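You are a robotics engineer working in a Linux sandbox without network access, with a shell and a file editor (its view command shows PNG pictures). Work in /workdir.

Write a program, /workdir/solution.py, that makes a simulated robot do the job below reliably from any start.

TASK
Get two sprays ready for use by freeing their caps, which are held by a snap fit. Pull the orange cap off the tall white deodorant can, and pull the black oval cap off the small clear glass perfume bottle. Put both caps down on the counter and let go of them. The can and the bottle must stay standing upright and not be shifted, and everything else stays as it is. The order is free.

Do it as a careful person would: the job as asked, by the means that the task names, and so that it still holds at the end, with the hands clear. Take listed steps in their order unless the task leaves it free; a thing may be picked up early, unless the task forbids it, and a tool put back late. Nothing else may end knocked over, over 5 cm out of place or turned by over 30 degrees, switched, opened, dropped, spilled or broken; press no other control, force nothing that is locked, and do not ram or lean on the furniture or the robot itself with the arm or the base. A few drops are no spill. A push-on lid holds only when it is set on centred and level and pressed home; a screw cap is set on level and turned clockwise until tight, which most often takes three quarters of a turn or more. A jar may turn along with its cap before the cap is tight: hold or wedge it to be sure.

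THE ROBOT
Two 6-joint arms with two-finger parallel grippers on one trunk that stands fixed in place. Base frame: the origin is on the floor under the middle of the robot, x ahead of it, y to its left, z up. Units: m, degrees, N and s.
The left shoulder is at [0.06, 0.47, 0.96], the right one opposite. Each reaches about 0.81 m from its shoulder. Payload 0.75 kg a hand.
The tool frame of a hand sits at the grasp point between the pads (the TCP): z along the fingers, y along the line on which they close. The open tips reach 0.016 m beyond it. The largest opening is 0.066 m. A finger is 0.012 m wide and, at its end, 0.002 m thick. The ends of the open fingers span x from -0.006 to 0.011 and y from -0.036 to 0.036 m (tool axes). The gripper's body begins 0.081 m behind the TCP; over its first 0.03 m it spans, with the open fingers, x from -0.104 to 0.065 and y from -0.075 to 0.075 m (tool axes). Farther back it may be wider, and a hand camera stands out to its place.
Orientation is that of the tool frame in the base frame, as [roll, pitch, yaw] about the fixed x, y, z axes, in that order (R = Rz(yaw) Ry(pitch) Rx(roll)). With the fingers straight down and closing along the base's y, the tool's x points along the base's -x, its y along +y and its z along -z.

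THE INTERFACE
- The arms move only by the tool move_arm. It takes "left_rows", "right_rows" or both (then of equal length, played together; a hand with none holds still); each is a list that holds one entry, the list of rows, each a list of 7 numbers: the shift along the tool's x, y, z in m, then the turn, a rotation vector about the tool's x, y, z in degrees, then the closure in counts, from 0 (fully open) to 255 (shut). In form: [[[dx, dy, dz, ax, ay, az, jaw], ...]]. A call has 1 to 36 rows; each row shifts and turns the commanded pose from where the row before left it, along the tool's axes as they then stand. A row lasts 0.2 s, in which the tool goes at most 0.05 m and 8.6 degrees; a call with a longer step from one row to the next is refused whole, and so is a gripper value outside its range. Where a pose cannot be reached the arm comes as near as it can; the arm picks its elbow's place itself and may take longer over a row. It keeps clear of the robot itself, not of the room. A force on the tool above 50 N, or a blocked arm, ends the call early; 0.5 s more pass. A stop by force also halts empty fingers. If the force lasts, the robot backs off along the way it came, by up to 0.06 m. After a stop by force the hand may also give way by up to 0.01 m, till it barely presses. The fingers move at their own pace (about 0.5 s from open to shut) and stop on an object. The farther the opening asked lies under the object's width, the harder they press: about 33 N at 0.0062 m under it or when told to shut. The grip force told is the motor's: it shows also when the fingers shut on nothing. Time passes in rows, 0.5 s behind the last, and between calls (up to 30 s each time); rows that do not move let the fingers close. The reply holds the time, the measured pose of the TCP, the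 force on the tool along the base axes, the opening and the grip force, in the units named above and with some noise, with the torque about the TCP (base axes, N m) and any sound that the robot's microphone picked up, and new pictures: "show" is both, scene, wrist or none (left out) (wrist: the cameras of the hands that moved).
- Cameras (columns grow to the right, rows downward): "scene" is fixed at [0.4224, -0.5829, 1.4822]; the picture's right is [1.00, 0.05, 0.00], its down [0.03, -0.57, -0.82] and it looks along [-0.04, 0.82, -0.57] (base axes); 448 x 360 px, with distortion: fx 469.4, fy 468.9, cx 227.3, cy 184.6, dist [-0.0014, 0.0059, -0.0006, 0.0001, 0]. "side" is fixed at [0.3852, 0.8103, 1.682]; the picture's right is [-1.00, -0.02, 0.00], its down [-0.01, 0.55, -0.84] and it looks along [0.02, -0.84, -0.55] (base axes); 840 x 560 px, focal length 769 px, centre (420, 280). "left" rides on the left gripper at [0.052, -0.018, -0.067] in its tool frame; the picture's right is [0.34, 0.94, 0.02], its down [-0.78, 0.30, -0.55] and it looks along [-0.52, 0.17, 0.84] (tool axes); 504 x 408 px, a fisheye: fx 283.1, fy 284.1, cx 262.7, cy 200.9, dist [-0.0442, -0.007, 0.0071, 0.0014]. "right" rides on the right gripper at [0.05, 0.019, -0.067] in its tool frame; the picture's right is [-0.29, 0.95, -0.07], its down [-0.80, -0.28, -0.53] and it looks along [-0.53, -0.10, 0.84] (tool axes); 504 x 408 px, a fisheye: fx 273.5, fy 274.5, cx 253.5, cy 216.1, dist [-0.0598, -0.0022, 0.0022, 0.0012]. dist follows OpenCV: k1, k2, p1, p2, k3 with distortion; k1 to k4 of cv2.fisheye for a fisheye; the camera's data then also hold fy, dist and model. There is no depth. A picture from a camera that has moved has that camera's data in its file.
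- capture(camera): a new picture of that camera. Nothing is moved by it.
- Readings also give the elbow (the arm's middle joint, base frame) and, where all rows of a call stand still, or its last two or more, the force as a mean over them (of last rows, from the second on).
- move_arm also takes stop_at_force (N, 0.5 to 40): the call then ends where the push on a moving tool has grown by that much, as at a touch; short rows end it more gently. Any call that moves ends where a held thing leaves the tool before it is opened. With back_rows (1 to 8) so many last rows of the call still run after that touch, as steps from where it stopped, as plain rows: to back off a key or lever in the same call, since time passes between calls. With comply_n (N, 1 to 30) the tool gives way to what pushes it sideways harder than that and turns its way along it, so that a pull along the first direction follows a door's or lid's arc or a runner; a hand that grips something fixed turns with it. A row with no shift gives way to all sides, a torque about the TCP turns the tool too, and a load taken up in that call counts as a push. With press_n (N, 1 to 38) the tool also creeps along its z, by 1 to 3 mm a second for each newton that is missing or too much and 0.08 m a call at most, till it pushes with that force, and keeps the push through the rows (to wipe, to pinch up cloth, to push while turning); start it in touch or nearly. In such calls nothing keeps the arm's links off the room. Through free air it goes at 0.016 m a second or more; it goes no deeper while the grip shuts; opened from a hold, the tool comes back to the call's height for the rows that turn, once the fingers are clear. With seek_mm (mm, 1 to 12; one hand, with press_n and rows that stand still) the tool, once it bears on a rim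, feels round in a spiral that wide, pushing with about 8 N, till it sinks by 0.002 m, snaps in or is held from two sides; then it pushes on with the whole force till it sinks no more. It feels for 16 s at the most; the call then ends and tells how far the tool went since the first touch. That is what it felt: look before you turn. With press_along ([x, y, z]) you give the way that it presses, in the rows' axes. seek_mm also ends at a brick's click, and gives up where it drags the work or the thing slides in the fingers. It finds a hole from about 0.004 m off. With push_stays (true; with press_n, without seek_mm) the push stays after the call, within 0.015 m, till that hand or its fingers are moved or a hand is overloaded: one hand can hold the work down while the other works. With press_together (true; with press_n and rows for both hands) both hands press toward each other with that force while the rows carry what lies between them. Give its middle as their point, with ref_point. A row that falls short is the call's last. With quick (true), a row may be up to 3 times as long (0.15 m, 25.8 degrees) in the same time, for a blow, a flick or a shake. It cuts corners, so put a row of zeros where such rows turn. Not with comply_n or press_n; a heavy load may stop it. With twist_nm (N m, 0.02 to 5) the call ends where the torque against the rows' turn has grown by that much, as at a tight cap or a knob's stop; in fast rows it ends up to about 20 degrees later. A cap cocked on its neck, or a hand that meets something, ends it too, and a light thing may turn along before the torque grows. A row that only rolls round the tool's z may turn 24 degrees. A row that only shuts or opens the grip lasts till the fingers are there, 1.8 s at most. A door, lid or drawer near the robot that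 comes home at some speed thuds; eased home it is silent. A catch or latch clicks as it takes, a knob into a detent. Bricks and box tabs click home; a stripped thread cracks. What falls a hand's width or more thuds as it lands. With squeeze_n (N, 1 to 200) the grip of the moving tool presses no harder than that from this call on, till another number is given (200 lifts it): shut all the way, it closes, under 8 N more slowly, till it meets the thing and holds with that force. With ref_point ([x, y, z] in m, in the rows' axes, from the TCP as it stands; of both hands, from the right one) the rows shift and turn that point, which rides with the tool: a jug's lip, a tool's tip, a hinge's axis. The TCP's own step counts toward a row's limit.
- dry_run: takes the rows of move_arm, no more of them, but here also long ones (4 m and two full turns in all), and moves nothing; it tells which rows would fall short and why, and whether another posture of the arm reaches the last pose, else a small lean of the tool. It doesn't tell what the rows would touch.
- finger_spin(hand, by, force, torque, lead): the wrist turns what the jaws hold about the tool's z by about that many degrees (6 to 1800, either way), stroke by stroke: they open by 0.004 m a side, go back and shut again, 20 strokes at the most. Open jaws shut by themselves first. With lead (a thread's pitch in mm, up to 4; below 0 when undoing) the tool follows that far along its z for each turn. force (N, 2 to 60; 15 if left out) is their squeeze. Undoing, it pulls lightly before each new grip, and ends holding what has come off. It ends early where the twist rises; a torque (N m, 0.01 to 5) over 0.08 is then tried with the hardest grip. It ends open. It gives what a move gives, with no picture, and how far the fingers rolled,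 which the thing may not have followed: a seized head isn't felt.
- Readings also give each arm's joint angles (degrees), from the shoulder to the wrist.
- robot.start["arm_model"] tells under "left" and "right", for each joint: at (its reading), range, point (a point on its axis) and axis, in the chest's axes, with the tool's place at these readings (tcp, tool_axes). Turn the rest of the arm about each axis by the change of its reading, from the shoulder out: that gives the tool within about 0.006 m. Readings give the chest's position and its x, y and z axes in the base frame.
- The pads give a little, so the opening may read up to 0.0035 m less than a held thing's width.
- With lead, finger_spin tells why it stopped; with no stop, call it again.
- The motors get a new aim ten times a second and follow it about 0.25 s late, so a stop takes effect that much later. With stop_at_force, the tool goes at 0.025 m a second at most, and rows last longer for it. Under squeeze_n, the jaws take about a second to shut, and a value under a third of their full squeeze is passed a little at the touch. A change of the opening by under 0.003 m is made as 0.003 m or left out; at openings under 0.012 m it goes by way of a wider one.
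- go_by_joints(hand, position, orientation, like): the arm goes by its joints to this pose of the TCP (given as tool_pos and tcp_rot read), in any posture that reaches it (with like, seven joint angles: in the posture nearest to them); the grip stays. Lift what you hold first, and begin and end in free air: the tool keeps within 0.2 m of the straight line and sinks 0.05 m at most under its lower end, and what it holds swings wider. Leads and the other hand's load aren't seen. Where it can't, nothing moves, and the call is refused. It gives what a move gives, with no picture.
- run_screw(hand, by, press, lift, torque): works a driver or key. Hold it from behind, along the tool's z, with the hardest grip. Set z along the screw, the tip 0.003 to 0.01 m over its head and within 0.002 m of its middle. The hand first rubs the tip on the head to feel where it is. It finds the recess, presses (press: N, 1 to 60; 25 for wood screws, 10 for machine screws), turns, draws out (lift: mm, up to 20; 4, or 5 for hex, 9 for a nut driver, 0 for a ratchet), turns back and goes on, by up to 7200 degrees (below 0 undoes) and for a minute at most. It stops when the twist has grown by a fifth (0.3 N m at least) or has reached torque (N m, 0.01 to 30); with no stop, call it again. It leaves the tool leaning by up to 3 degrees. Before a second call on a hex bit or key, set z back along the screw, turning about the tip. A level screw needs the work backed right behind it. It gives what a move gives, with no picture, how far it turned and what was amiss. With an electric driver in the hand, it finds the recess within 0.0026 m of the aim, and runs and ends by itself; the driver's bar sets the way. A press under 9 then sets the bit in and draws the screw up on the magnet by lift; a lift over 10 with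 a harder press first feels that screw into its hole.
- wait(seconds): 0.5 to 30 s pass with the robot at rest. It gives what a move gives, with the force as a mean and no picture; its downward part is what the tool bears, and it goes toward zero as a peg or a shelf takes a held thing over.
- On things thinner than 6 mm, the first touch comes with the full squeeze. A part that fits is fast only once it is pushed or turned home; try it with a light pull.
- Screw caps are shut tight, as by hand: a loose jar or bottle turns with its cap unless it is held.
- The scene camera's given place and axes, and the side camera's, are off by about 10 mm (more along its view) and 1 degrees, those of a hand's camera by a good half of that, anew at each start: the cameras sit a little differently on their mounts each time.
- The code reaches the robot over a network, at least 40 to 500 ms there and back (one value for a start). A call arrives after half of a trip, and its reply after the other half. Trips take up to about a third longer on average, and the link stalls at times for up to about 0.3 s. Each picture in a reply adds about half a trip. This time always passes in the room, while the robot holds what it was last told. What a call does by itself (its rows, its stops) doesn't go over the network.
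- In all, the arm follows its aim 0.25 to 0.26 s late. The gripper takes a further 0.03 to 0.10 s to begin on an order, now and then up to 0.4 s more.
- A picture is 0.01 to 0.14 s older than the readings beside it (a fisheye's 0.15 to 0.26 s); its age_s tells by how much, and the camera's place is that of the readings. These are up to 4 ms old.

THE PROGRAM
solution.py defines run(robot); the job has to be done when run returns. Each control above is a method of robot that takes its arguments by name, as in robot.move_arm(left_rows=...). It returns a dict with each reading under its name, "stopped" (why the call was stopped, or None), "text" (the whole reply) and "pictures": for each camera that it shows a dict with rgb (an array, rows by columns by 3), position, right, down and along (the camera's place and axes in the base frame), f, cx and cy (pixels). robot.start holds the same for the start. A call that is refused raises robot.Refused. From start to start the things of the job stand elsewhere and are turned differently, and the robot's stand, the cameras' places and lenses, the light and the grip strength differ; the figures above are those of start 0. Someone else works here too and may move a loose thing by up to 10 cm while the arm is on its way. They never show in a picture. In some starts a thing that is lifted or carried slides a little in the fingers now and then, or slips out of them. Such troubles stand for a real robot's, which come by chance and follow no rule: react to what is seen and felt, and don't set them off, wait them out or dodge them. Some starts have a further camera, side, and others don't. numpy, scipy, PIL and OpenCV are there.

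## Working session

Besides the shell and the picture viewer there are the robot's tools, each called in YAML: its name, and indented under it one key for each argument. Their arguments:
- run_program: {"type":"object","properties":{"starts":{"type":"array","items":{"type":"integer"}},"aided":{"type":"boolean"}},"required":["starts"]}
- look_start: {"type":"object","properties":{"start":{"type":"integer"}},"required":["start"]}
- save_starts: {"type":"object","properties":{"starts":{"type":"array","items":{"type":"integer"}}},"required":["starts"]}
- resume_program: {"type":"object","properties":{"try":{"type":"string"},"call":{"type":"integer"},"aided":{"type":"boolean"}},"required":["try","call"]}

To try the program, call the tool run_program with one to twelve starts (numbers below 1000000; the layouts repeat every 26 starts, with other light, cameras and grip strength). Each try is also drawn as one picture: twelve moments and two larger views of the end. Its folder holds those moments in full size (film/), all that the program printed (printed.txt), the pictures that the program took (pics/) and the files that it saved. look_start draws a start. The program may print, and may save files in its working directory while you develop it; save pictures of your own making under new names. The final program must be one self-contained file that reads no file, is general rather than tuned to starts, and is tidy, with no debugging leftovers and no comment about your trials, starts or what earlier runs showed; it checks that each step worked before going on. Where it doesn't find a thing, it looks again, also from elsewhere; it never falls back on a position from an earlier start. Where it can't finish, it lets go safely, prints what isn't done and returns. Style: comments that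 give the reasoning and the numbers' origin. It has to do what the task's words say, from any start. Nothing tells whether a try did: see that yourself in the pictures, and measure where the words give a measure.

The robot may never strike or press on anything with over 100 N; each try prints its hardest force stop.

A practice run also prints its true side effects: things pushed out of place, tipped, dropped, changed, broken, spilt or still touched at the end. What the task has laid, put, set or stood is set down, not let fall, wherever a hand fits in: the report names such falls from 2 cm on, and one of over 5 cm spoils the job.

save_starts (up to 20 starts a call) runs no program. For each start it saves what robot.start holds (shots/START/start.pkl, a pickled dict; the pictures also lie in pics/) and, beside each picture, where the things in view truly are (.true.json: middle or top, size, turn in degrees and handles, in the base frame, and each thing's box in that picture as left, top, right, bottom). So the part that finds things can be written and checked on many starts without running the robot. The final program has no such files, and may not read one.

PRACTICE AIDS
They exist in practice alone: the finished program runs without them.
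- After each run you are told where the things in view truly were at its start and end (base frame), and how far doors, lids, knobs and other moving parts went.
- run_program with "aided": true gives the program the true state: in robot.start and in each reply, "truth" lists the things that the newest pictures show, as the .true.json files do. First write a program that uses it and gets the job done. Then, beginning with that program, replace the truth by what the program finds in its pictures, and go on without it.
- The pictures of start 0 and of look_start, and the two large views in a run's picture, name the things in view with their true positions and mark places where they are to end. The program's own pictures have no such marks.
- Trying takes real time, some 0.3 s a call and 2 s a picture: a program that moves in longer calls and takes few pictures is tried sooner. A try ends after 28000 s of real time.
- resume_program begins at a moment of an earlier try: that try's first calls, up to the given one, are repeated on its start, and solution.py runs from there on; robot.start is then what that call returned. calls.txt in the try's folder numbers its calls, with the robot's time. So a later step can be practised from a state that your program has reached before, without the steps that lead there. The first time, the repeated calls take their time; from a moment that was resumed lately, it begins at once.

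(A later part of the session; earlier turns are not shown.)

View /workdir/m.png

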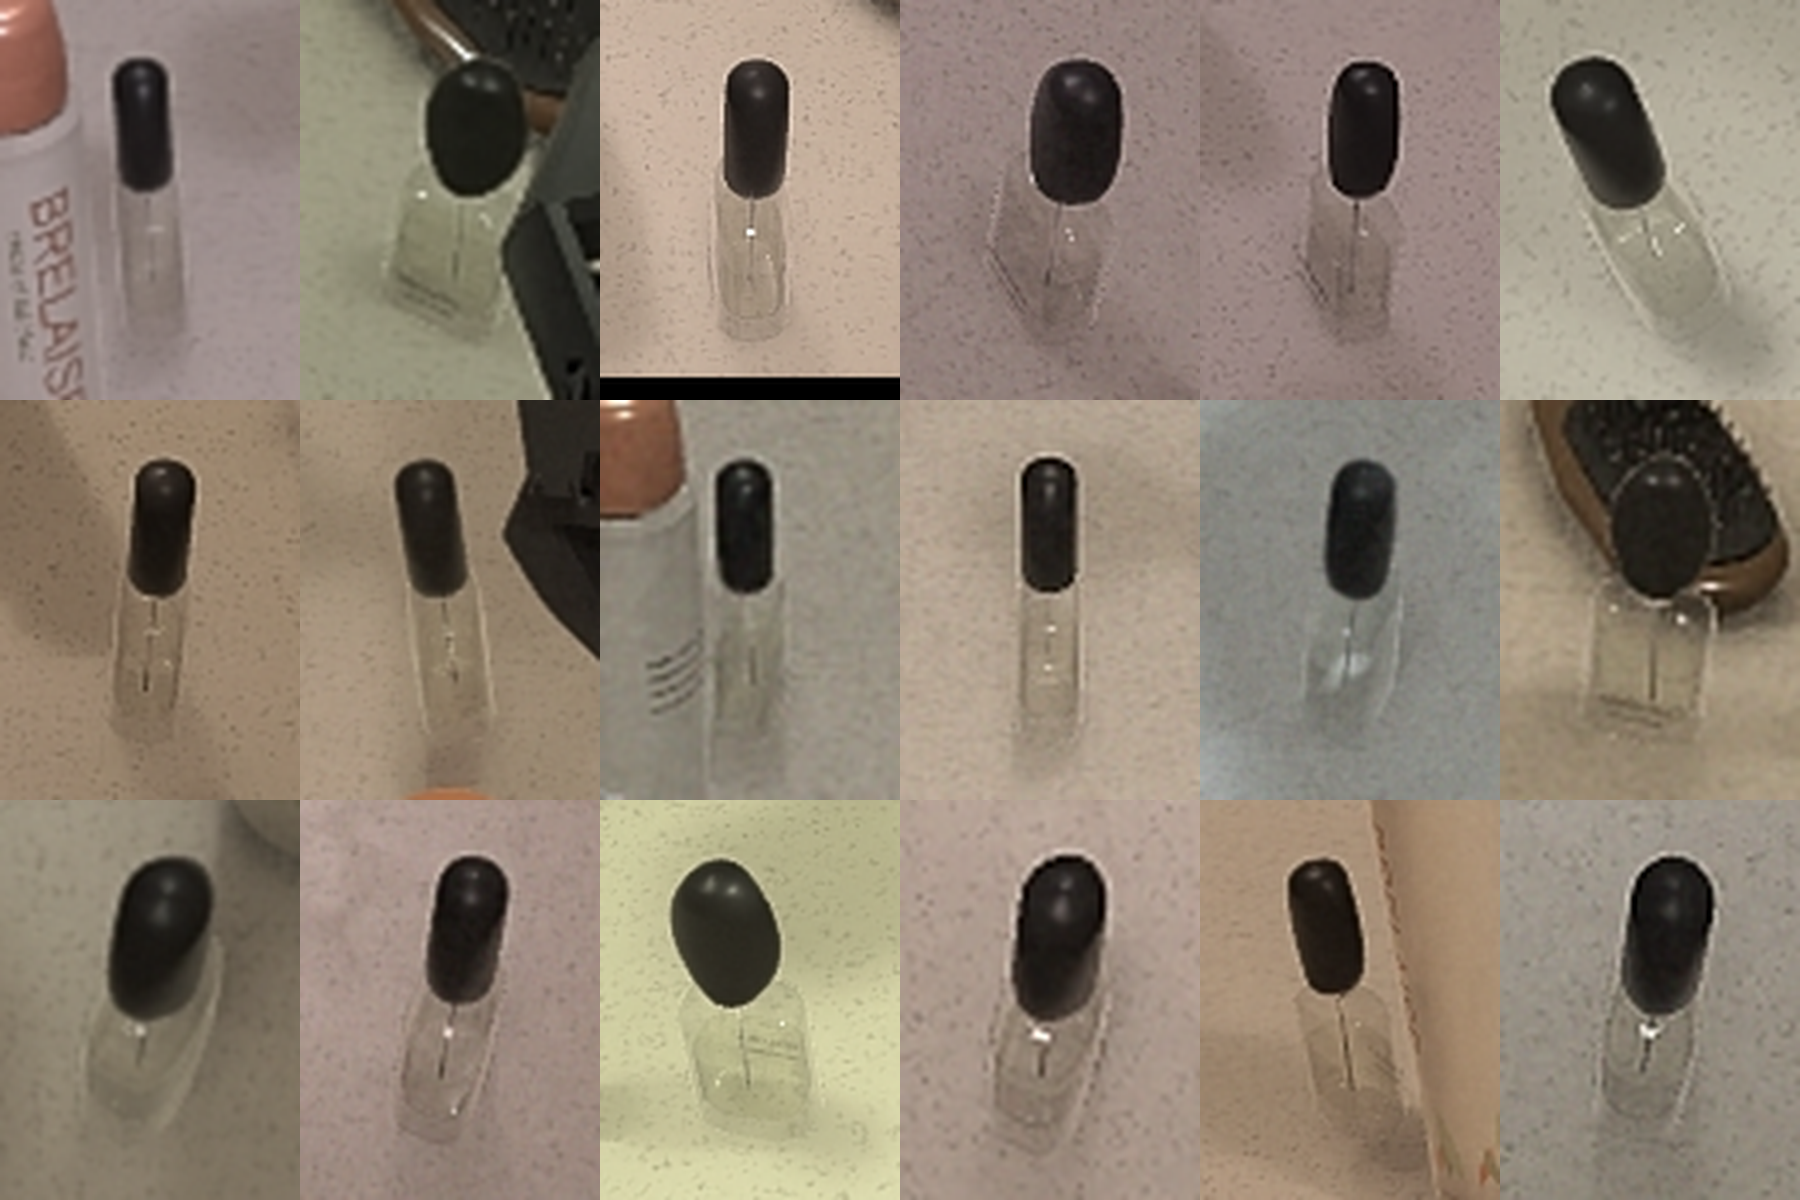

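```bash
cd /workdir; python3 -c "
from PIL import Image
import numpy as np
W=Image.new('RGB',(840*2,560*2))
for k,s in enumerate([17,2,13,25]):
    a=np.asarray(Image.open(f'shots/{s}/pics/000_side.png').convert('RGB'))/255.
    W.paste(Image.fromarray((a**0.6*255).astype('uint8')),(840*(k%2),560*(k//2)))
W.save('m.png')
W=Image.new('RGB',(504*3,408*2))
for k,(s,h) in enumerate([(2,'left'),(4,'left'),(6,'left'),(2,'right'),(18,'right'),(20,'right')]):
    W.paste(Image.open(f'shots/{s}/pics/000_{h}.png'),(504*(k%3),408*(k//3)))
W.save('m2.png')
"
```

```text
(no output)
```

View /workdir/m.png

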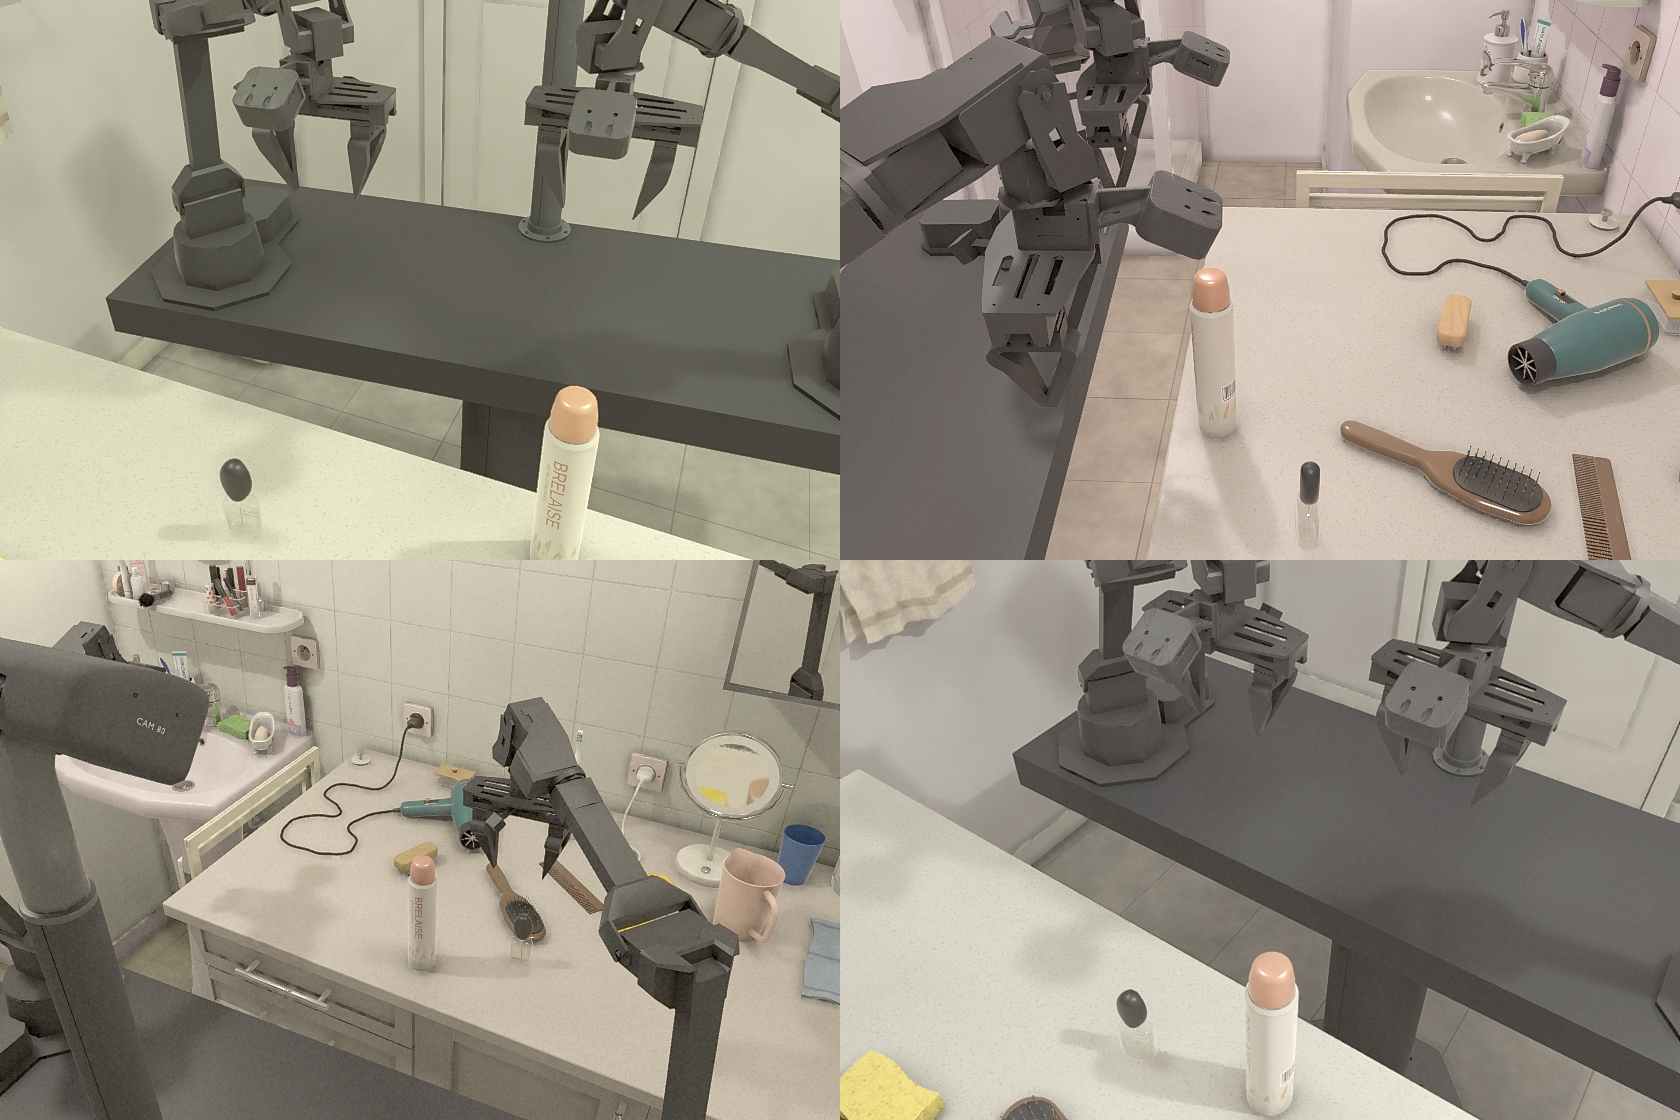

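View /workdir/m2.png

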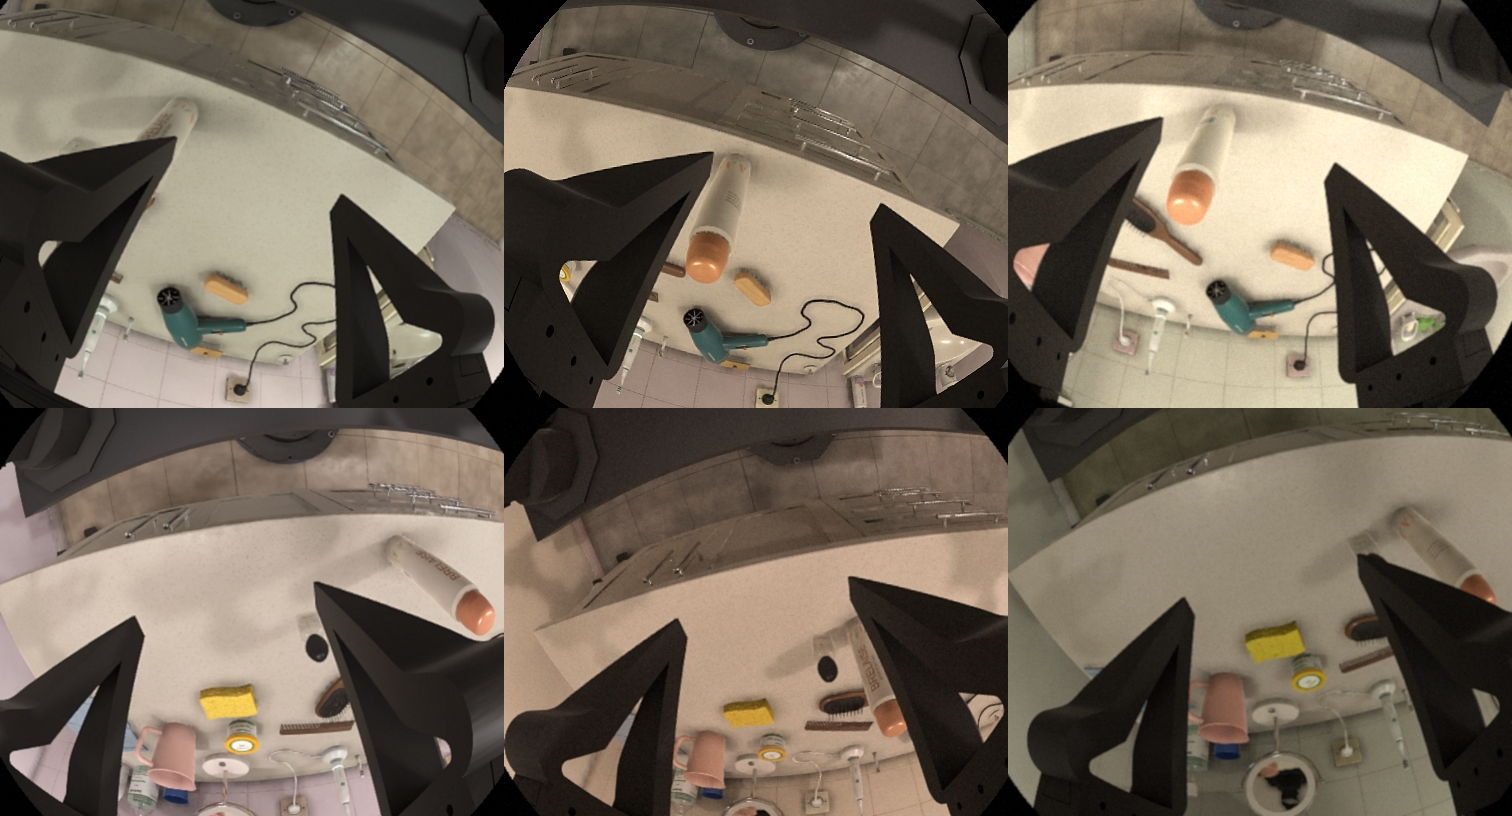

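```bash
mkdir -p /workdir/dev; cd /workdir; cat > dev/kin.py <<'E'
import numpy as np, cv2, pickle
from scipy.spatial.transform import Rotation as Rot
SIDE={'left':-1,'right':1}
L1,L2,L3=0.30585,0.300,0.1997
BEND=np.radians(11.23)
LO=np.radians([-175,-104,2,-175,-105,-175]); HI=np.radians([175,70,178,175,126,175])
def rx(a): c,s=np.cos(a),np.sin(a); return np.array([[1,0,0],[0,c,-s],[0,s,c]])
def ry(a): c,s=np.cos(a),np.sin(a); return np.array([[c,0,s],[0,1,0],[-s,0,c]])
def rz(a): c,s=np.cos(a),np.sin(a); return np.array([[c,-s,0],[s,c,0],[0,0,1]])
def shoulder(h): return np.array([0.06,-0.47*SIDE[h],0.96])
def joints(r,h):
    q=np.radians(np.delete(r[h+'_joint angles'],2)); q[[0,3,5]]*=SIDE[h]; return q
def fk(h,q,full=False):
    S=shoulder(h); A=rz(q[0]); U=A@ry(q[1]+BEND-np.pi/2); E=S+L1*U[:,0]
    F=A@ry(q[1]+q[2]-np.pi/2); W=E+L2*F[:,0]; G=F@rx(q[3]); H=G@ry(q[4]); R=H@rx(q[5])@ry(np.pi/2)
    p=W+L3*R[:,2]
    if full:
        ax=[A[:,2],A[:,1],A[:,1],F[:,0],G[:,1],H[:,0]]; pt=[S,S,E,W,W,W]
        J=np.array([np.r_[np.cross(a,p-o),a] for a,o in zip(ax,pt)]).T
        return p,R,J
    return p,R
def ik(h,p,R,near):
    w=p-L3*R[:,2]-shoulder(h); d=np.linalg.norm(w)
    if d>L1+L2: return None
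    q0=np.arctan2(w[1],w[0]); el=np.arcsin(w[2]/d)
    a=np.arccos((L1*L1+d*d-L2*L2)/(2*L1*d)); b=np.arccos((d*d-L1*L1-L2*L2)/(2*L1*L2))
    q1=np.pi/2-BEND-el-a; q2=b+BEND
    M=(rz(q0)@ry(q1+q2-np.pi/2)).T@R@ry(-np.pi/2)
    best=None
    for s in (1,-1):
        q=np.array([q0,q1,q2,np.arctan2(s*M[1,0],-s*M[2,0]),s*np.arccos(np.clip(M[0,0],-1,1)),np.arctan2(s*M[0,1],s*M[0,2])])
        if (q>=LO).all() and (q<=HI).all() and (best is None or np.abs(q-near).sum()<np.abs(best-near).sum()): best=q
    return best
def pose(r,h): return np.array(r[h+'_tool_pos']),Rot.from_euler('xyz',r[h+'_tcp_rot'],degrees=True).as_matrix()
def aim(az,pitch,roll=0):
    return rz(np.radians(az))@ry(np.radians(pitch+90))@rz(np.radians(roll))
def rv(R): return Rot.from_matrix(R).as_rotvec()
def rm(v): return Rot.from_rotvec(v).as_matrix()
E
cd dev; python3 -c "
from kin import *
for s in range(0,36,5):
  st=pickle.load(open(f'../shots/{s}/start.pkl','rb'))
  for h in SIDE:
    q=joints(st,h); p,R=fk(h,q); P,Q=pose(st,h); print(s,h,np.round((p-P)*1e3,1),np.round(np.degrees(rv(R@Q.T)),2),np.round(np.degrees(ik(h,P,Q,q)-q),2),st['chest position'])
"
cat kin.py > ../solution.py; cat >> ../solution.py <<'E'
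np.set_printoptions(precision=2,suppress=True,linewidth=200)
def run(robot):
    r=robot.start; LOG=[]
    cmd={h:pose(r,h) for h in SIDE}
    def rep(tag,r):
        LOG.append((tag,{h:cmd[h] for h in SIDE},r))
        for h in SIDE:
            p,R=pose(r,h); q=joints(r,h); qc=ik(h,*cmd[h],q)
            print(tag,h,r['clock'],r['stopped'],'dp',(p-cmd[h][0])*1e3,'dr',np.degrees(rv(R@cmd[h][1].T)),'dq',None if qc is None else np.degrees(q-qc),'F',r[h+'_force'],r[h+'_opening'])
    def go(tag,T,jaw=0,show='none',n=None):
        q0={h:ik(h,*cmd[h],joints(LOG[-1][2],h)) for h in T}; q1={h:ik(h,*T[h],q0[h]) for h in T}
        n=n or max(2,int(max(np.abs(q1[h]-q0[h]).max() for h in T)/np.radians(4))+1)
        n=min(n,36)
        kw={}
        for h in T:
            rows=[]
            for k in range(1,n+1):
                p,R=fk(h,q0[h]+(q1[h]-q0[h])*k/n); P,Q=cmd[h]
                rows.append([*map(float,Q.T@(p-P)),*map(float,np.degrees(rv(Q.T@R))),jaw]); cmd[h]=(p,R)
            kw[h+'_rows']=[rows]
        r=robot.move_arm(show=show,**kw); rep(tag,r); return r
    rep('start',r)
    print(robot.dry_run(left_rows=[[[0,0,0,0,0,0,0]]]))
    print(robot.dry_run(left_rows=[[[-0.6,0,0,0,0,0,0]]]))
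    for i in range(3): r=go('still',dict(cmd))
    print(r['text']); print({k:v for k,v in r.items() if k not in('text','pictures')})
    A=np.array
    r=go('a',{'left':(A([0.40,0.2,1.16]),aim(-40,60)),'right':(A([0.42,-0.25,1.10]),aim(35,70))},show='both')
    print(r['truth'])
    r=go('still',dict(cmd))
    r=go('b',{'left':(A([0.44,0.09,1.10]),aim(-45,45)),'right':(A([0.44,-0.2,1.02]),aim(45,60))},show='both')
    r=go('c',{'left':(A([0.44,0.09,1.00]),aim(-45,30)),'right':(A([0.48,-0.2,0.97]),aim(80,50))},show='both')
    for i in range(4):
        r=go('dz',{h:(cmd[h][0]+[0,0,.002],cmd[h][1]) for h in SIDE})
    for i in range(4):
        r=go('dx',{h:(cmd[h][0]+[-.002,0,0],cmd[h][1]) for h in SIDE})
    r=go('d',{'left':(A([0.40,0.03,1.2]),aim(-50,0)),'right':(A([0.36,-0.06,1.2]),aim(70,25))},show='both')
    r=go('d',dict(cmd),jaw=128,show='both',n=4)
    r=go('d',dict(cmd),jaw=255,show='both',n=4)
    r=go('e',{'left':(A([0.45,-0.1,1.2]),aim(-55,0)),'right':(A([0.29,-0.08,1.21]),aim(35,25))},show='both')
    r=go('e',{'left':(A([0.45,-0.1,1.2]),aim(-55,0,90))},show='both')
    r=go('e',dict(cmd),show='both')
    pickle.dump(LOG,open('log.pkl','wb'))
E
```

```text
0 left [-0.4 -0.   0.2] [-0.01  0.1  -0.1 ] [ 0.01 -0.03  0.09  0.1  -0.1  -0.04] [0.0, -0.0003, 0.9599]
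0 right [-0.1 -0.  -0. ] [0.01 0.07 0.07] [ 0.02 -0.   -0.   -0.06 -0.02  0.07] [0.0, -0.0003, 0.9599]
5 left [ 0.   0.1 -0.3] [ 0.07  0.11 -0.06] [-0.04 -0.06  0.04  0.08 -0.09 -0.05] [0.0001, -0.0001, 0.96]
5 right [-0.3  0.1 -0.6] [-0.14  0.09  0.04] [-0.05 -0.06 -0.05 -0.   -0.06 -0.01] [0.0001, -0.0001, 0.96]
10 left [-0.2 -0.   0. ] [-0.   -0.   -0.07] [-0.    0.04 -0.03  0.   -0.02 -0.07] [0.0001, 0.0002, 0.9598]
10 right [-0.2  0.2 -0.1] [-0.02  0.09  0.04] [-0.02 -0.06  0.07 -0.06 -0.08 -0.  ] [0.0001, 0.0002, 0.9598]
15 left [ 0.   0.3 -0.1] [0.01 0.05 0.  ] [-0.03  0.06 -0.12  0.04  0.03 -0.01] [-0.0001, -0.0, 0.96]
15 right [-0.1 -0.   0.1] [-0.06  0.03  0.14] [-0.01 -0.06  0.11  0.   -0.12  0.13] [-0.0001, -0.0, 0.96]
20 left [ 0.2  0.  -0.3] [-0.01  0.1   0.03] [-0.02 -0.09  0.01  0.01 -0.03  0.02] [-0.0001, -0.0001, 0.9599]
20 right [0.1 0.  0.2] [-0.02 -0.04 -0.03] [-0.02 -0.02  0.06  0.04 -0.02 -0.04] [-0.0001, -0.0001, 0.9599]
25 left [-0.1  0.   0.1] [ 0.    0.06 -0.1 ] [-0.02 -0.03  0.07  0.05 -0.07 -0.1 ] [-0.0001, 0.0, 0.9601]
25 right [ 0.3 -0.1 -0.1] [-0.09 -0.    0.1 ] [ 0.01 -0.12  0.17  0.06 -0.13  0.14] [-0.0001, 0.0, 0.9601]
30 left [-0.  -0.2 -0. ] [-0.05  0.08 -0.04] [-0.02 -0.05  0.07  0.11 -0.02 -0.02] [-0.0, -0.0, 0.9601]
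30 right [ 0.2 -0.  -0.1] [0.03 0.02 0.03] [ 0.05 -0.02  0.01 -0.04  0.01  0.07] [-0.0, -0.0, 0.9601]
35 left [ 0.   0.3 -0.3] [ 0.07  0.04 -0.06] [-0.03  0.02 -0.08 -0.02 -0.02 -0.09] [0.0001, 0.0001, 0.96]
35 right [0.  0.  0.2] [-0.01  0.    0.03] [-0.01 -0.02  0.06  0.01 -0.04  0.03] [0.0001, 0.0001, 0.96]
```

run_program:
  starts: [0]
  aided: true

```text
start 0: the program ran to its end; ended at 47 s after 23 calls; force stops 0; side effects: none; picture: runs/003_start0/film.png
truly, at the start (base frame, m): deodorant can middle [0.528, -0.005, 0.957], turned -147.0 degrees; small perfume bottle middle [0.504, -0.12, 0.894], turned -80.0 degrees; deodorant cap middle [0.528, -0.005, 1.06], turned -147.0 degrees; black perfume cap middle [0.504, -0.12, 0.941], turned -80.0 degrees
truly, at the end (base frame, m): deodorant can middle [0.528, -0.005, 0.957], turned -147.0 degrees; small perfume bottle middle [0.504, -0.12, 0.894], turned -80.0 degrees; deodorant cap middle [0.528, -0.005, 1.06], turned -147.0 degrees; black perfume cap middle [0.504, -0.12, 0.941], turned -80.0 degrees; hairbrush middle [0.636, -0.051, 0.883], turned -67.0 degrees; yellow sponge middle [0.653, -0.295, 0.876]
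truly, parts that move: mirror light button slides from 0 (shut) to 3 (open) mm: -0 at the start, -0 to -0 on the way, -0 at the end; dryer switch slides from 0 (shut) to 16 (open) mm: -0 at the start, -0 to -0 on the way, -0 at the end
  -9.36  0.07  9.17] F [1.4, -0.9, -2.2] 0.066
dx right 21.1 None dp [-0.9 -0.4 -5.7] dr [0.23 0.74 0.14] dq [-0.24  0.56  0.34  0.7   0.15 -0.68] F [4.3, 0.7, -2.1] 0.066
dx left 22.2 None dp [ 2.   0.8 -2.5] dr [-0.08  0.5   0.11] dq [  0.35   0.46  -0.22 -14.32   0.12  14.13] F [4.6, -5.1, -2.7] 0.066
dx right 22.2 None dp [ 1.1 -0.4 -5.7] dr [0.23 0.74 0.14] dq [-0.34  0.9  -0.16  0.64  0.33 -0.63] F [10.4, 3.1, 0.7] 0.066
dx left 23.3 None dp [ 2.9  0.3 -3.5] dr [-0.01  0.57  0.11] dq [  0.47   0.69  -0.44 -19.72   0.15  19.54] F [9.8, -9.4, 0.4] 0.066
dx right 23.3 None dp [ 1.6 -0.7 -8. ] dr [0.19 1.06 0.2 ] dq [-0.33  1.23 -0.25  0.57  0.41 -0.58] F [15.3, 4.3, 1.2] 0.066
dx left 24.4 None dp [ 2.6  0.2 -6.1] dr [ 0.16  0.96 -0.05] dq [  0.5    0.93  -0.36 -23.55   0.15  23.39] F [8.9, -9.5, -1.5] 0.066
dx right 24.4 None dp [  1.2   0.  -11. ] dr [-0.06  1.34  0.19] dq [-0.23  1.56 -0.24  0.51  0.29 -0.53] F [19.0, 5.9, 0.4] 0.066
d left 27.5 None dp [  2.1  -1.1 -20.9] dr [ 1.88  1.49 -0.1 ] dq [ 0.2   0.93  1.35  0.72  0.26 -0.76] F [1.1, 0.4, -6.3] 0.066
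d right 27.5 None dp [  3.7   0.6 -16.2] dr [-1.61  1.4   0.33] dq [-0.52  1.15  0.57  0.3   0.8  -0.56] F [0.7, -0.9, -8.1] 0.066
d left 29.4 None dp [  2.1  -1.2 -19.6] dr [1.59 1.37 0.  ] dq [ 0.2   0.93  1.25  1.22  0.06 -1.26] F [-0.5, 0.0, -6.9] 0.033
d right 29.4 None dp [  2.8   0.9 -14.5] dr [-1.17  1.42  0.39] dq [-0.42  1.05  0.57  0.8   0.7  -0.76] F [3.9, 1.7, -3.5] 0.033
d left 31.2 None dp [  1.8  -1.2 -18.7] dr [ 1.52  1.31 -0.1 ] dq [ 0.2   0.93  1.15  1.22  0.06 -1.26] F [-1.3, -0.8, -9.1] 0.0
d right 31.2 None dp [  2.7   1.  -12.8] dr [-1.03  1.22  0.22] dq [-0.32  0.95  0.57  0.5   0.4  -0.56] F [4.0, 4.6, -1.0] 0.0
e left 37.1 None dp [-0.4  3.2  1.3] dr [-0.   0.   0.3] dq [  0.07  -0.71   0.92  13.42  -0.2  -13.52] F [-7.7, 11.3, 6.9] 0.066
e right 37.1 None dp [ 0.4  4.6 -4.5] dr [-0.78  0.43  0.09] dq [ 0.04  1.02 -0.56  0.5   0.23 -0.54] F [6.4, 12.8, 6.0] 0.066
e left 45.5 None dp [-1.2 -0.4  3. ] dr [-0.   0.  -0.7] dq [  0.17  -0.11  -0.28 -71.18   0.3   71.28] F [3.5, -8.6, 7.4] 0.066
e right 45.5 None dp [ 0.3  4.6 -4.4] dr [-0.79  0.3   0.11] dq [ 0.14  1.02 -0.56  0.4   0.33 -0.54] F [4.6, 12.0, 5.6] 0.066
e left 46.7 None dp [-1.1 -0.1  2. ] dr [ 0.08  0.06 -0.7 ] dq [  0.17  -0.11  -0.18 -71.38   0.3   71.38] F [2.6, -5.9, 4.6] 0.066
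e right 46.7 None dp [ 0.3  4.6 -4.4] dr [-0.79  0.3   0.11] dq [ 0.14  1.02 -0.56  0.4   0.33 -0.54] F [5.2, 13.4, 5.4] 0.066
```

```bash
cd /workdir/runs/003_start0; ls . pics | head -70 | tr '\n' ' '; cut -c1-900 printed.txt | grep -v '^left_\|^right_\|^chest' | head -34; cat calls.txt | cut -c1-150 | head -30
```

```text
.: calls.txt film film.png log.pkl pics printed.txt solution.py  pics: 000_left.json 000_left.png 000_right.json 000_right.png 000_scene.json 000_scene.png 000_side.json 000_side.png 006_left.json 006_left.png 006_right.json 006_right.png 006_scene.json 006_scene.png 008_left.json 008_left.png 008_right.json 008_right.png 008_scene.json 008_scene.png 009_left.json 009_left.png 009_right.json 009_right.png 009_scene.json 009_scene.png 019_left.json 019_left.png 019_right.json 019_right.png 019_scene.json 019_scene.png 020_left.json 020_left.png 020_right.json 020_right.png 020_scene.json 020_scene.png 021_left.json 021_left.png 021_right.json 021_right.png 021_scene.json 021_scene.png 022_left.json 022_left.png 022_right.json 022_right.png 022_scene.json 022_scene.png 023_left.json 023_left.png 023_scene.json 023_scene.png 024_left.json 024_left.png 024_right.json 024_right.png 024_scene.json 024_scene.png start left 0.0 None dp [0. 0. 0.] dr [0. 0. 0.] dq [-0.01  0.03 -0.09 -0.1   0.1   0.04] F [-0.7, 2.3, -2.1] 0.066
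start right 0.0 None dp [0. 0. 0.] dr [0. 0. 0.] dq [-0.02  0.    0.    0.06  0.02 -0.07] F [-0.5, -0.1, 0.0] 0.066
{'stopped': None, 'text': 'every row is in reach', 'every row is in reach': '', 'truth': [{'name': 'deodorant can', 'centre': [0.528, -0.005, 0.957], 'size': [0.046, 0.046, 0.189], 'yaw': -147.0, 'tilt': 0, 'foot_top_z': [0.863, 1.052]}, {'name': 'small perfume bottle', 'centre': [0.504, -0.12, 0.894], 'size': [0.037, 0.023, 0.062], 'yaw': -80.0, 'tilt': 0, 'foot_top_z': [0.863, 0.925]}, {'name': 'deodorant cap', 'centre': [0.528, -0.005, 1.06], 'size': [0.04, 0.038, 0.035], 'yaw': -147.0, 'tilt': 0, 'foot_top_z': [1.042, 1.077]}, {'name': 'black perfume cap', 'centre': [0.504, -0.12, 0.941], 'size': [0.032, 0.018, 0.045], 'yaw': -80.0, 'tilt': 0, 'foot_top_z': [0.918, 0.963]}], 'pictures': {}}
{'stopped': None, 'text': 'left hand would fall short: row 1 (row 1: joint 5 at its end (1 is at the shoulder); short by 0.568 m and 0.0 degrees; no clear posture reaches the last pose from here)', 'left hand would fall short': 'row 1 (row 1: joint 5 at its end (1 is at the shoulder); short by 0.568 m and 0.0 degrees; no clear posture reaches the last pose from here)', 'truth': [{'name': 'deodorant can', 'centre': [0.528, -0.005, 0.957], 'size': [0.046, 0.046, 0.189], 'yaw': -147.0, 'tilt': 0, 'foot_top_z': [0.863, 1.052]}, {'name': 'small perfume bottle', 'centre': [0.504, -0.12, 0.894], 'size': [0.037, 0.023, 0.062], 'yaw': -80.0, 'tilt': 0, 'foot_top_z': [0.863, 0.925]}, {'name': 'deodorant cap', 'centre': [0.528, -0.005, 1.06], 'size': [0.04, 0.038, 0.035], 'yaw': -147.0, 'tilt': 0, 'foot_top_z': [1.042, 1.077]}, {'name': 'black perfume cap', 'centre': [0.504, -0.12, 0.941], 'size': 
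still left 1.3 None dp [-0.  0.  0.] dr [0. 0. 0.] dq [-0.01  0.03 -0.09 -0.1   0.1   0.04] F [-7.4, 11.7, -12.7] 0.066
still right 1.3 None dp [ 0.   0.1 -0. ] dr [-0.   0.   0.1] dq [-0.02  0.    0.    0.06  0.02 -0.07] F [-0.1, 0.2, -0.3] 0.066
still left 2.4 None dp [-0.  0.  0.] dr [0. 0. 0.] dq [-0.01  0.03 -0.09 -0.1   0.1   0.04] F [-6.5, 12.4, -12.5] 0.066
still right 2.4 None dp [ 0.   0.1 -0. ] dr [-0.   0.   0.1] dq [-0.02  0.    0.    0.06  0.02 -0.07] F [-0.7, 0.0, -0.3] 0.066
still left 3.4 None dp [-0.  0.  0.] dr [0. 0. 0.] dq [-0.01  0.03 -0.09 -0.1   0.1   0.04] F [-7.3, 11.6, -11.8] 0.066
still right 3.4 None dp [ 0.   0.1 -0. ] dr [-0.   0.   0.1] dq [-0.02  0.    0.    0.06  0.02 -0.07] F [-0.3, -0.6, -0.4] 0.066
clock: 3.4
left joints allow a turn about the tool's z of: [230.0, -110.0]
right joints allow a turn about the tool's z of: [110.0, -230.0]
{'stopped': None, 'clock': 3.4, 'left_tool_pos': [0.2758, 0.0924, 1.1577], 'left_tcp_rot': [179.3, -0.3, 180.0], 'left_force': [-7.3, 11.6, -11.8], 'left_mean force': [-7.38, 12.08, -12.01], 'left_wrist_torque': [-0.29, -0.2, 0.03], 'left_opening': 0.066, 'left_grip_force': 0.1, 'left_joint angles': [60.3, 24.0, 0.0, 36.5, 0.0, 120.3, 60.2], 'left_elbow': [0.1479, 0.317, 1.2097], 'right_tool_pos': [0.2542, -0.1404, 1.1576], 'right_tcp_rot': [-179.4, -0.5, -179.9], 'right_force': [-0.3, -0.6, -0.4], 'right_mean force': [-0.41, -0.02, -0.58], 'right_wrist_torque': [-0.01, -0.1, -0.03], 'right_opening': 0.066, 'right_grip_force': 0.0, 'right_joint angles': [59.4, 9.1, 0.0, 59.3, 0.2, 112.4, 59.4], 'right_elbow': [0.1139, -0.3791, 1.247], "left joints allow a turn about the tool's z of": [230.0, -110.0], "right joints allow a turn about the tool's z of": [110.0, -230.0], 'chest position': [0
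a left 7.3 None dp [ 2.1 -2.3 -7.1] dr [0.36 1.26 0.31] dq [ 0.09  1.11 -0.3  -0.35  0.37 -0.24] F [13.3, -11.3, 10.6] 0.066
a right 7.3 None dp [ 0.9  1.7 -5.8] dr [-0.28  1.39 -0.  ] dq [-0.14  1.08 -0.56  0.49  0.72 -0.11] F [14.1, 9.3, 9.4] 0.066
[{'name': 'deodorant can', 'centre': [0.528, -0.005, 0.957], 'size': [0.046, 0.046, 0.189], 'yaw': -147.0, 'tilt': 0, 'foot_top_z': [0.863, 1.052]}, {'name': 'small perfume bottle', 'centre': [0.504, -0.12, 0.894], 'size': [0.037, 0.023, 0.062], 'yaw': -80.0, 'tilt': 0, 'foot_top_z': [0.863, 0.925]}, {'name': 'black perfume cap', 'centre': [0.504, -0.12, 0.941], 'size': [0.032, 0.018, 0.045], 'yaw': -80.0, 'tilt': 0, 'foot_top_z': [0.918, 0.963]}, {'name': 'deodorant cap', 'centre': [0.528, -0.005, 1.06], 'size': [0.04, 0.038, 0.035], 'yaw': -147.0, 'tilt': 0, 'foot_top_z': [1.042, 1.077]}, {'name': 'yellow sponge', 'centre': [0.653, -0.295, 0.876], 'corners': [[0.685, -0.337, 0.882], [0.678, -0.245, 0.882], [0.62, -0.255, 0.882], [0.624, -0.341, 0.882]], 'top_z': 0.889}, {'name': 'hairbrush', 'centre': [0.636, -0.051, 0.883], 'size': [0.234, 0.068, 0.04], 'yaw': -67.0, 'tilt': 3, 'foot_
still left 8.6 None dp [ 2.2 -2.3 -7.4] dr [0.3  1.18 0.2 ] dq [ 0.09  1.01 -0.1  -0.35  0.17 -0.24] F [13.2, -11.5, 11.3] 0.066
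still right 8.6 None dp [ 1.8  0.7 -6.9] dr [-0.17  1.23 -0.  ] dq [-0.24  1.08 -0.26  0.49  0.42 -0.21] F [13.5, 9.8, 8.5] 0.066
b left 11.0 None dp [-0.1  1.2  8.4] dr [-0.6  -0.11  0.04] dq [ 0.2  -0.43 -0.81 -0.5   0.83  0.3 ] F [1.9, -0.5, 8.1] 0.066
b right 11.0 None dp [ 1.1 -1.6  7.4] dr [ 0.47 -0.1  -0.15] dq [-0.4  -0.45 -0.79  0.4   0.89 -0.22] F [2.4, 2.2, 7.7] 0.066
c left 15.5 None dp [0.1 1.1 7.9] dr [-0.46 -0.11  0.17] dq [ 0.1  -0.85 -0.31 -2.5   0.75  2.3 ] F [3.2, -3.0, 7.1] 0.066
c right 15.5 None dp [-2.1  0.1  0.2] dr [0.22 0.12 0.13] dq [ 0.05 -0.29  0.39  0.23  0.07 -0.22] F [-15.1, -4.3, -2.3] 0.066
dz left 16.8 None dp [0.1 1.  5.5] dr [-0.39 -0.18  0.04] dq [ 0.1  -0.66 -0.13 -2.6   0.39  2.5 ] F [-3.2, 4.9, 1.0] 0.066
dz right 16.8 None dp [-2.  -0.  -1.4] dr [0.34 0.17 0.09] dq [-0.05 -0.16  0.6   0.59 -0.07 -0.6 ] F [-11.9, -2.1, -1.1] 0.066
dz left 17.9 None dp [-0.1  1.2  2.8] dr [-0.14 -0.    0.03] dq [ 0.1  -0.48  0.05 -2.3   0.32  2.3 ] F [-5.3, 6.2, -0.9] 0.066
dz right 17.9 None dp [-2.5 -0.  -3.4] dr [0.38 0.4  0.19] dq [-0.05 -0.03  0.81  0.75 -0.13 -0.78] F [-7.5, -2.2, -1.8] 0.066
dz left 19.0 None dp [-0.3  1.6  0.1] dr [-0.11  0.25  0.17] dq [ 0.1  -0.19  0.24 -2.5   0.16  2.2 ] F [-5.4, 5.7, -0.9] 0.066
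dz right 19.0 None dp [-3.6 -0.3 -5.4] dr [0.23 0.74 0.24] dq [-0.15  0.1   0.92  0.8   0.02 -0.86] F [-11.4, -2.1, -5.1] 0.066
dz left 20.0 None dp [-0.6  1.6 -2.5] dr [-0.08  0.5   0.21] dq [ 0.1  -0.01  0.42 -3.4  -0.01  3.  ] F [-6.5, 4.9, -3.0] 0.066
dz right 20.0 None dp [-2.9 -0.4 -5.7] dr [0.23 0.74 0.14] dq [-0.15  0.23  0.84  0.76 -0.03 -0.84] F [-10.8, -2.1, -5.4] 0.066
dx left 21.1 None dp [ 0.7  1.1 -2.6] dr [-0.04  0.46  0.19] dq [ 0.22  0.22  0.1  -9.36  0.07  9.17] F [1.4, -0.9, -2.2] 0.066
dx right 21.1 None dp [-0.9 -0.4 -5.7] dr [0.23 0.74 0.14] dq [-0.24  0.56  0.34  0.7   0.15 -0.68] F [4.3, 0.7, -2.1] 0.066
dx left 22.2 None dp [ 2.   0.8 -2.5] dr [-0.08  0.5   0.11] dq [  0.35   0.46  -0.22 -14.32   0.12  14.13] F [4.6, -5.1, -2.7] 0.066
1 0.1 s dry_run
2 0.3 s dry_run
3 1.3 s move_arm
4 2.4 s move_arm
5 3.4 s move_arm
6 7.3 s move_arm
7 8.6 s move_arm
8 11.0 s move_arm
9 15.5 s move_arm
10 16.8 s move_arm
11 17.9 s move_arm
12 19.0 s move_arm
13 20.0 s move_arm
14 21.1 s move_arm
15 22.2 s move_arm
16 23.3 s move_arm
17 24.4 s move_arm
18 27.5 s move_arm
19 29.4 s move_arm
20 31.2 s move_arm
21 37.1 s move_arm
22 45.5 s move_arm
23 46.7 s move_arm
```

View /workdir/runs/003_start0/film.png

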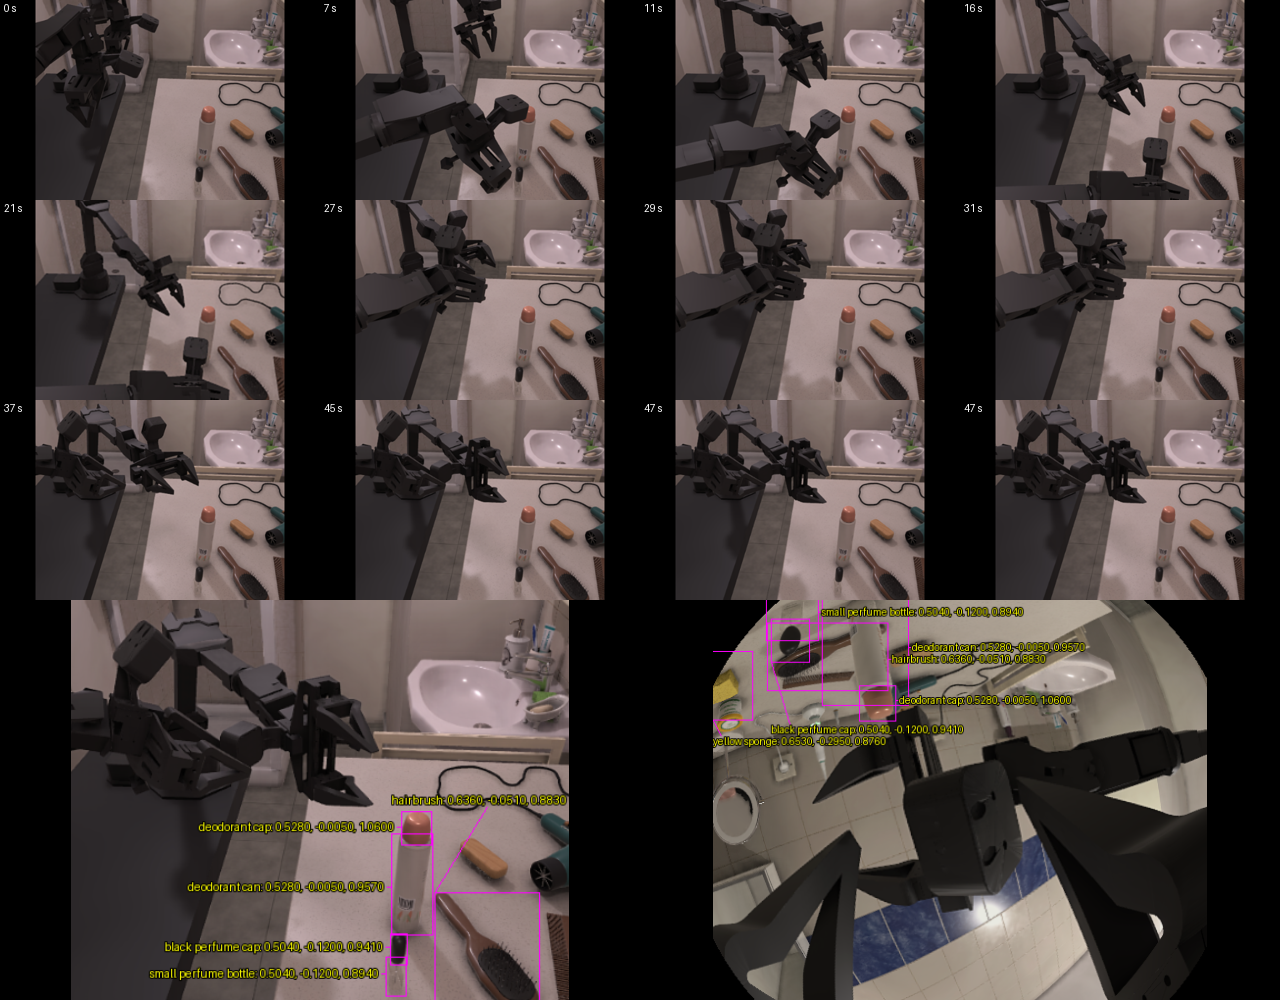

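```bash
cd /workdir/dev; cat > mont.py <<'E'
import sys
from PIL import Image, ImageDraw
import numpy as np
def mont(files,cols=3,out='/workdir/m.png',gamma=1,scale=1):
    ims=[Image.open(f).convert('RGB') if isinstance(f,str) else Image.fromarray(f) for f in files]
    w=max(i.width for i in ims);h=max(i.height for i in ims)
    W=Image.new('RGB',(w*cols,h*((len(ims)+cols-1)//cols)))
    for k,(i,f) in enumerate(zip(ims,files)):
        if gamma!=1: i=Image.fromarray(((np.asarray(i)/255.)**gamma*255).astype('uint8'))
        if isinstance(f,str): ImageDraw.Draw(i).text((3,3),f.split('/')[-1],fill=(255,255,0))
        W.paste(i,(w*(k%cols),h*(k//cols)))
    if scale!=1: W=W.resize((int(W.width*scale),int(W.height*scale)),Image.LANCZOS)
    W.save(out)
if __name__=='__main__': mont(sys.argv[4:],int(sys.argv[1]),gamma=float(sys.argv[2]),scale=float(sys.argv[3]))
E
P=../runs/003_start0/pics; python3 mont.py 3 0.7 1 $P/006_left.png $P/008_left.png $P/009_left.png $P/006_right.png $P/008_right.png $P/009_right.png $P/020_right.png $P/021_left.png $P/022_right.png
python3 -c "
from kin import *
np.set_printoptions(precision=2,suppress=True,linewidth=200)
L=pickle.load(open('../runs/003_start0/log.pkl','rb'))
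for h in ['right']:
  for tag,cmd,r in L:
    q=joints(r,h); qc=ik(h,*cmd[h],q); J=fk(h,q,True)[2]; t=J.T@np.r_[r[h+'_force'],r[h+'_wrist_torque']]
    print(tag,np.degrees(q-qc),t)
"
```

```text
start [-0.02  0.    0.    0.06  0.02 -0.07] [ 0.15 -0.02  0.08  0.08  0.12  0.  ]
still [-0.02  0.    0.    0.06  0.02 -0.07] [ 0.03  0.12  0.05 -0.1  -0.04  0.04]
still [-0.02  0.    0.    0.06  0.02 -0.07] [ 0.17 -0.03  0.04  0.02 -0.01  0.06]
still [-0.02  0.    0.    0.06  0.02 -0.07] [-0.05 -0.02  0.13 -0.1   0.09  0.03]
a [-0.14  1.08 -0.56  0.49  0.72 -0.11] [ 0.22 -1.34 -5.83  0.21 -3.43  0.03]
still [-0.24  1.08 -0.26  0.49  0.42 -0.21] [ 0.51 -1.03 -5.5   0.34 -3.33  0.06]
b [-0.4  -0.45 -0.79  0.4   0.89 -0.22] [ 0.23 -3.05 -3.44  0.21 -0.97 -0.03]
c [ 0.05 -0.29  0.39  0.23  0.07 -0.22] [ 2.17  0.81  4.73 -0.88  2.77 -0.06]
dz [-0.05 -0.16  0.6   0.59 -0.07 -0.6 ] [ 2.13  0.11  3.18 -0.4   1.98 -0.05]
dz [-0.05 -0.03  0.81  0.75 -0.13 -0.78] [ 0.92  0.52  2.38 -0.37  1.18 -0.  ]
dz [-0.15  0.1   0.92  0.8   0.02 -0.86] [ 1.96  2.06  4.44 -0.68  1.98  0.02]
dz [-0.15  0.23  0.84  0.76 -0.03 -0.84] [ 1.79  2.18  4.36 -0.71  1.85  0.02]
dx [-0.24  0.56  0.34  0.7   0.15 -0.68] [-0.86  1.09 -0.36 -0.13 -0.78  0.01]
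dx [-0.34  0.9  -0.16  0.64  0.33 -0.63] [-1.39 -0.07 -2.91  0.46 -1.86  0.01]
dx [-0.33  1.23 -0.25  0.57  0.41 -0.58] [-2.1  -0.16 -4.29  0.58 -2.67 -0.02]
dx [-0.23  1.56 -0.24  0.51  0.29 -0.53] [-2.45  0.19 -5.14  0.67 -3.4  -0.05]
d [-0.52  1.15  0.57  0.3   0.8  -0.56] [-0.33  4.35  4.03 -0.67  1.3   0.06]
d [-0.42  1.05  0.57  0.8   0.7  -0.76] [-0.87  3.    1.64 -0.51  0.22 -0.03]
d [-0.32  0.95  0.57  0.5   0.4  -0.56] [-0.2   2.04  0.15 -0.18 -0.39 -0.07]
e [ 0.04  1.02 -0.56  0.5   0.23 -0.54] [ 0.66  0.6  -3.67 -0.72 -2.63  0.05]
e [ 0.14  1.02 -0.56  0.4   0.33 -0.54] [ 1.25  0.48 -3.41 -0.51 -2.6   0.03]
e [ 0.14  1.02 -0.56  0.4   0.33 -0.54] [ 1.35  0.9  -3.45 -0.54 -2.82  0.01]
```

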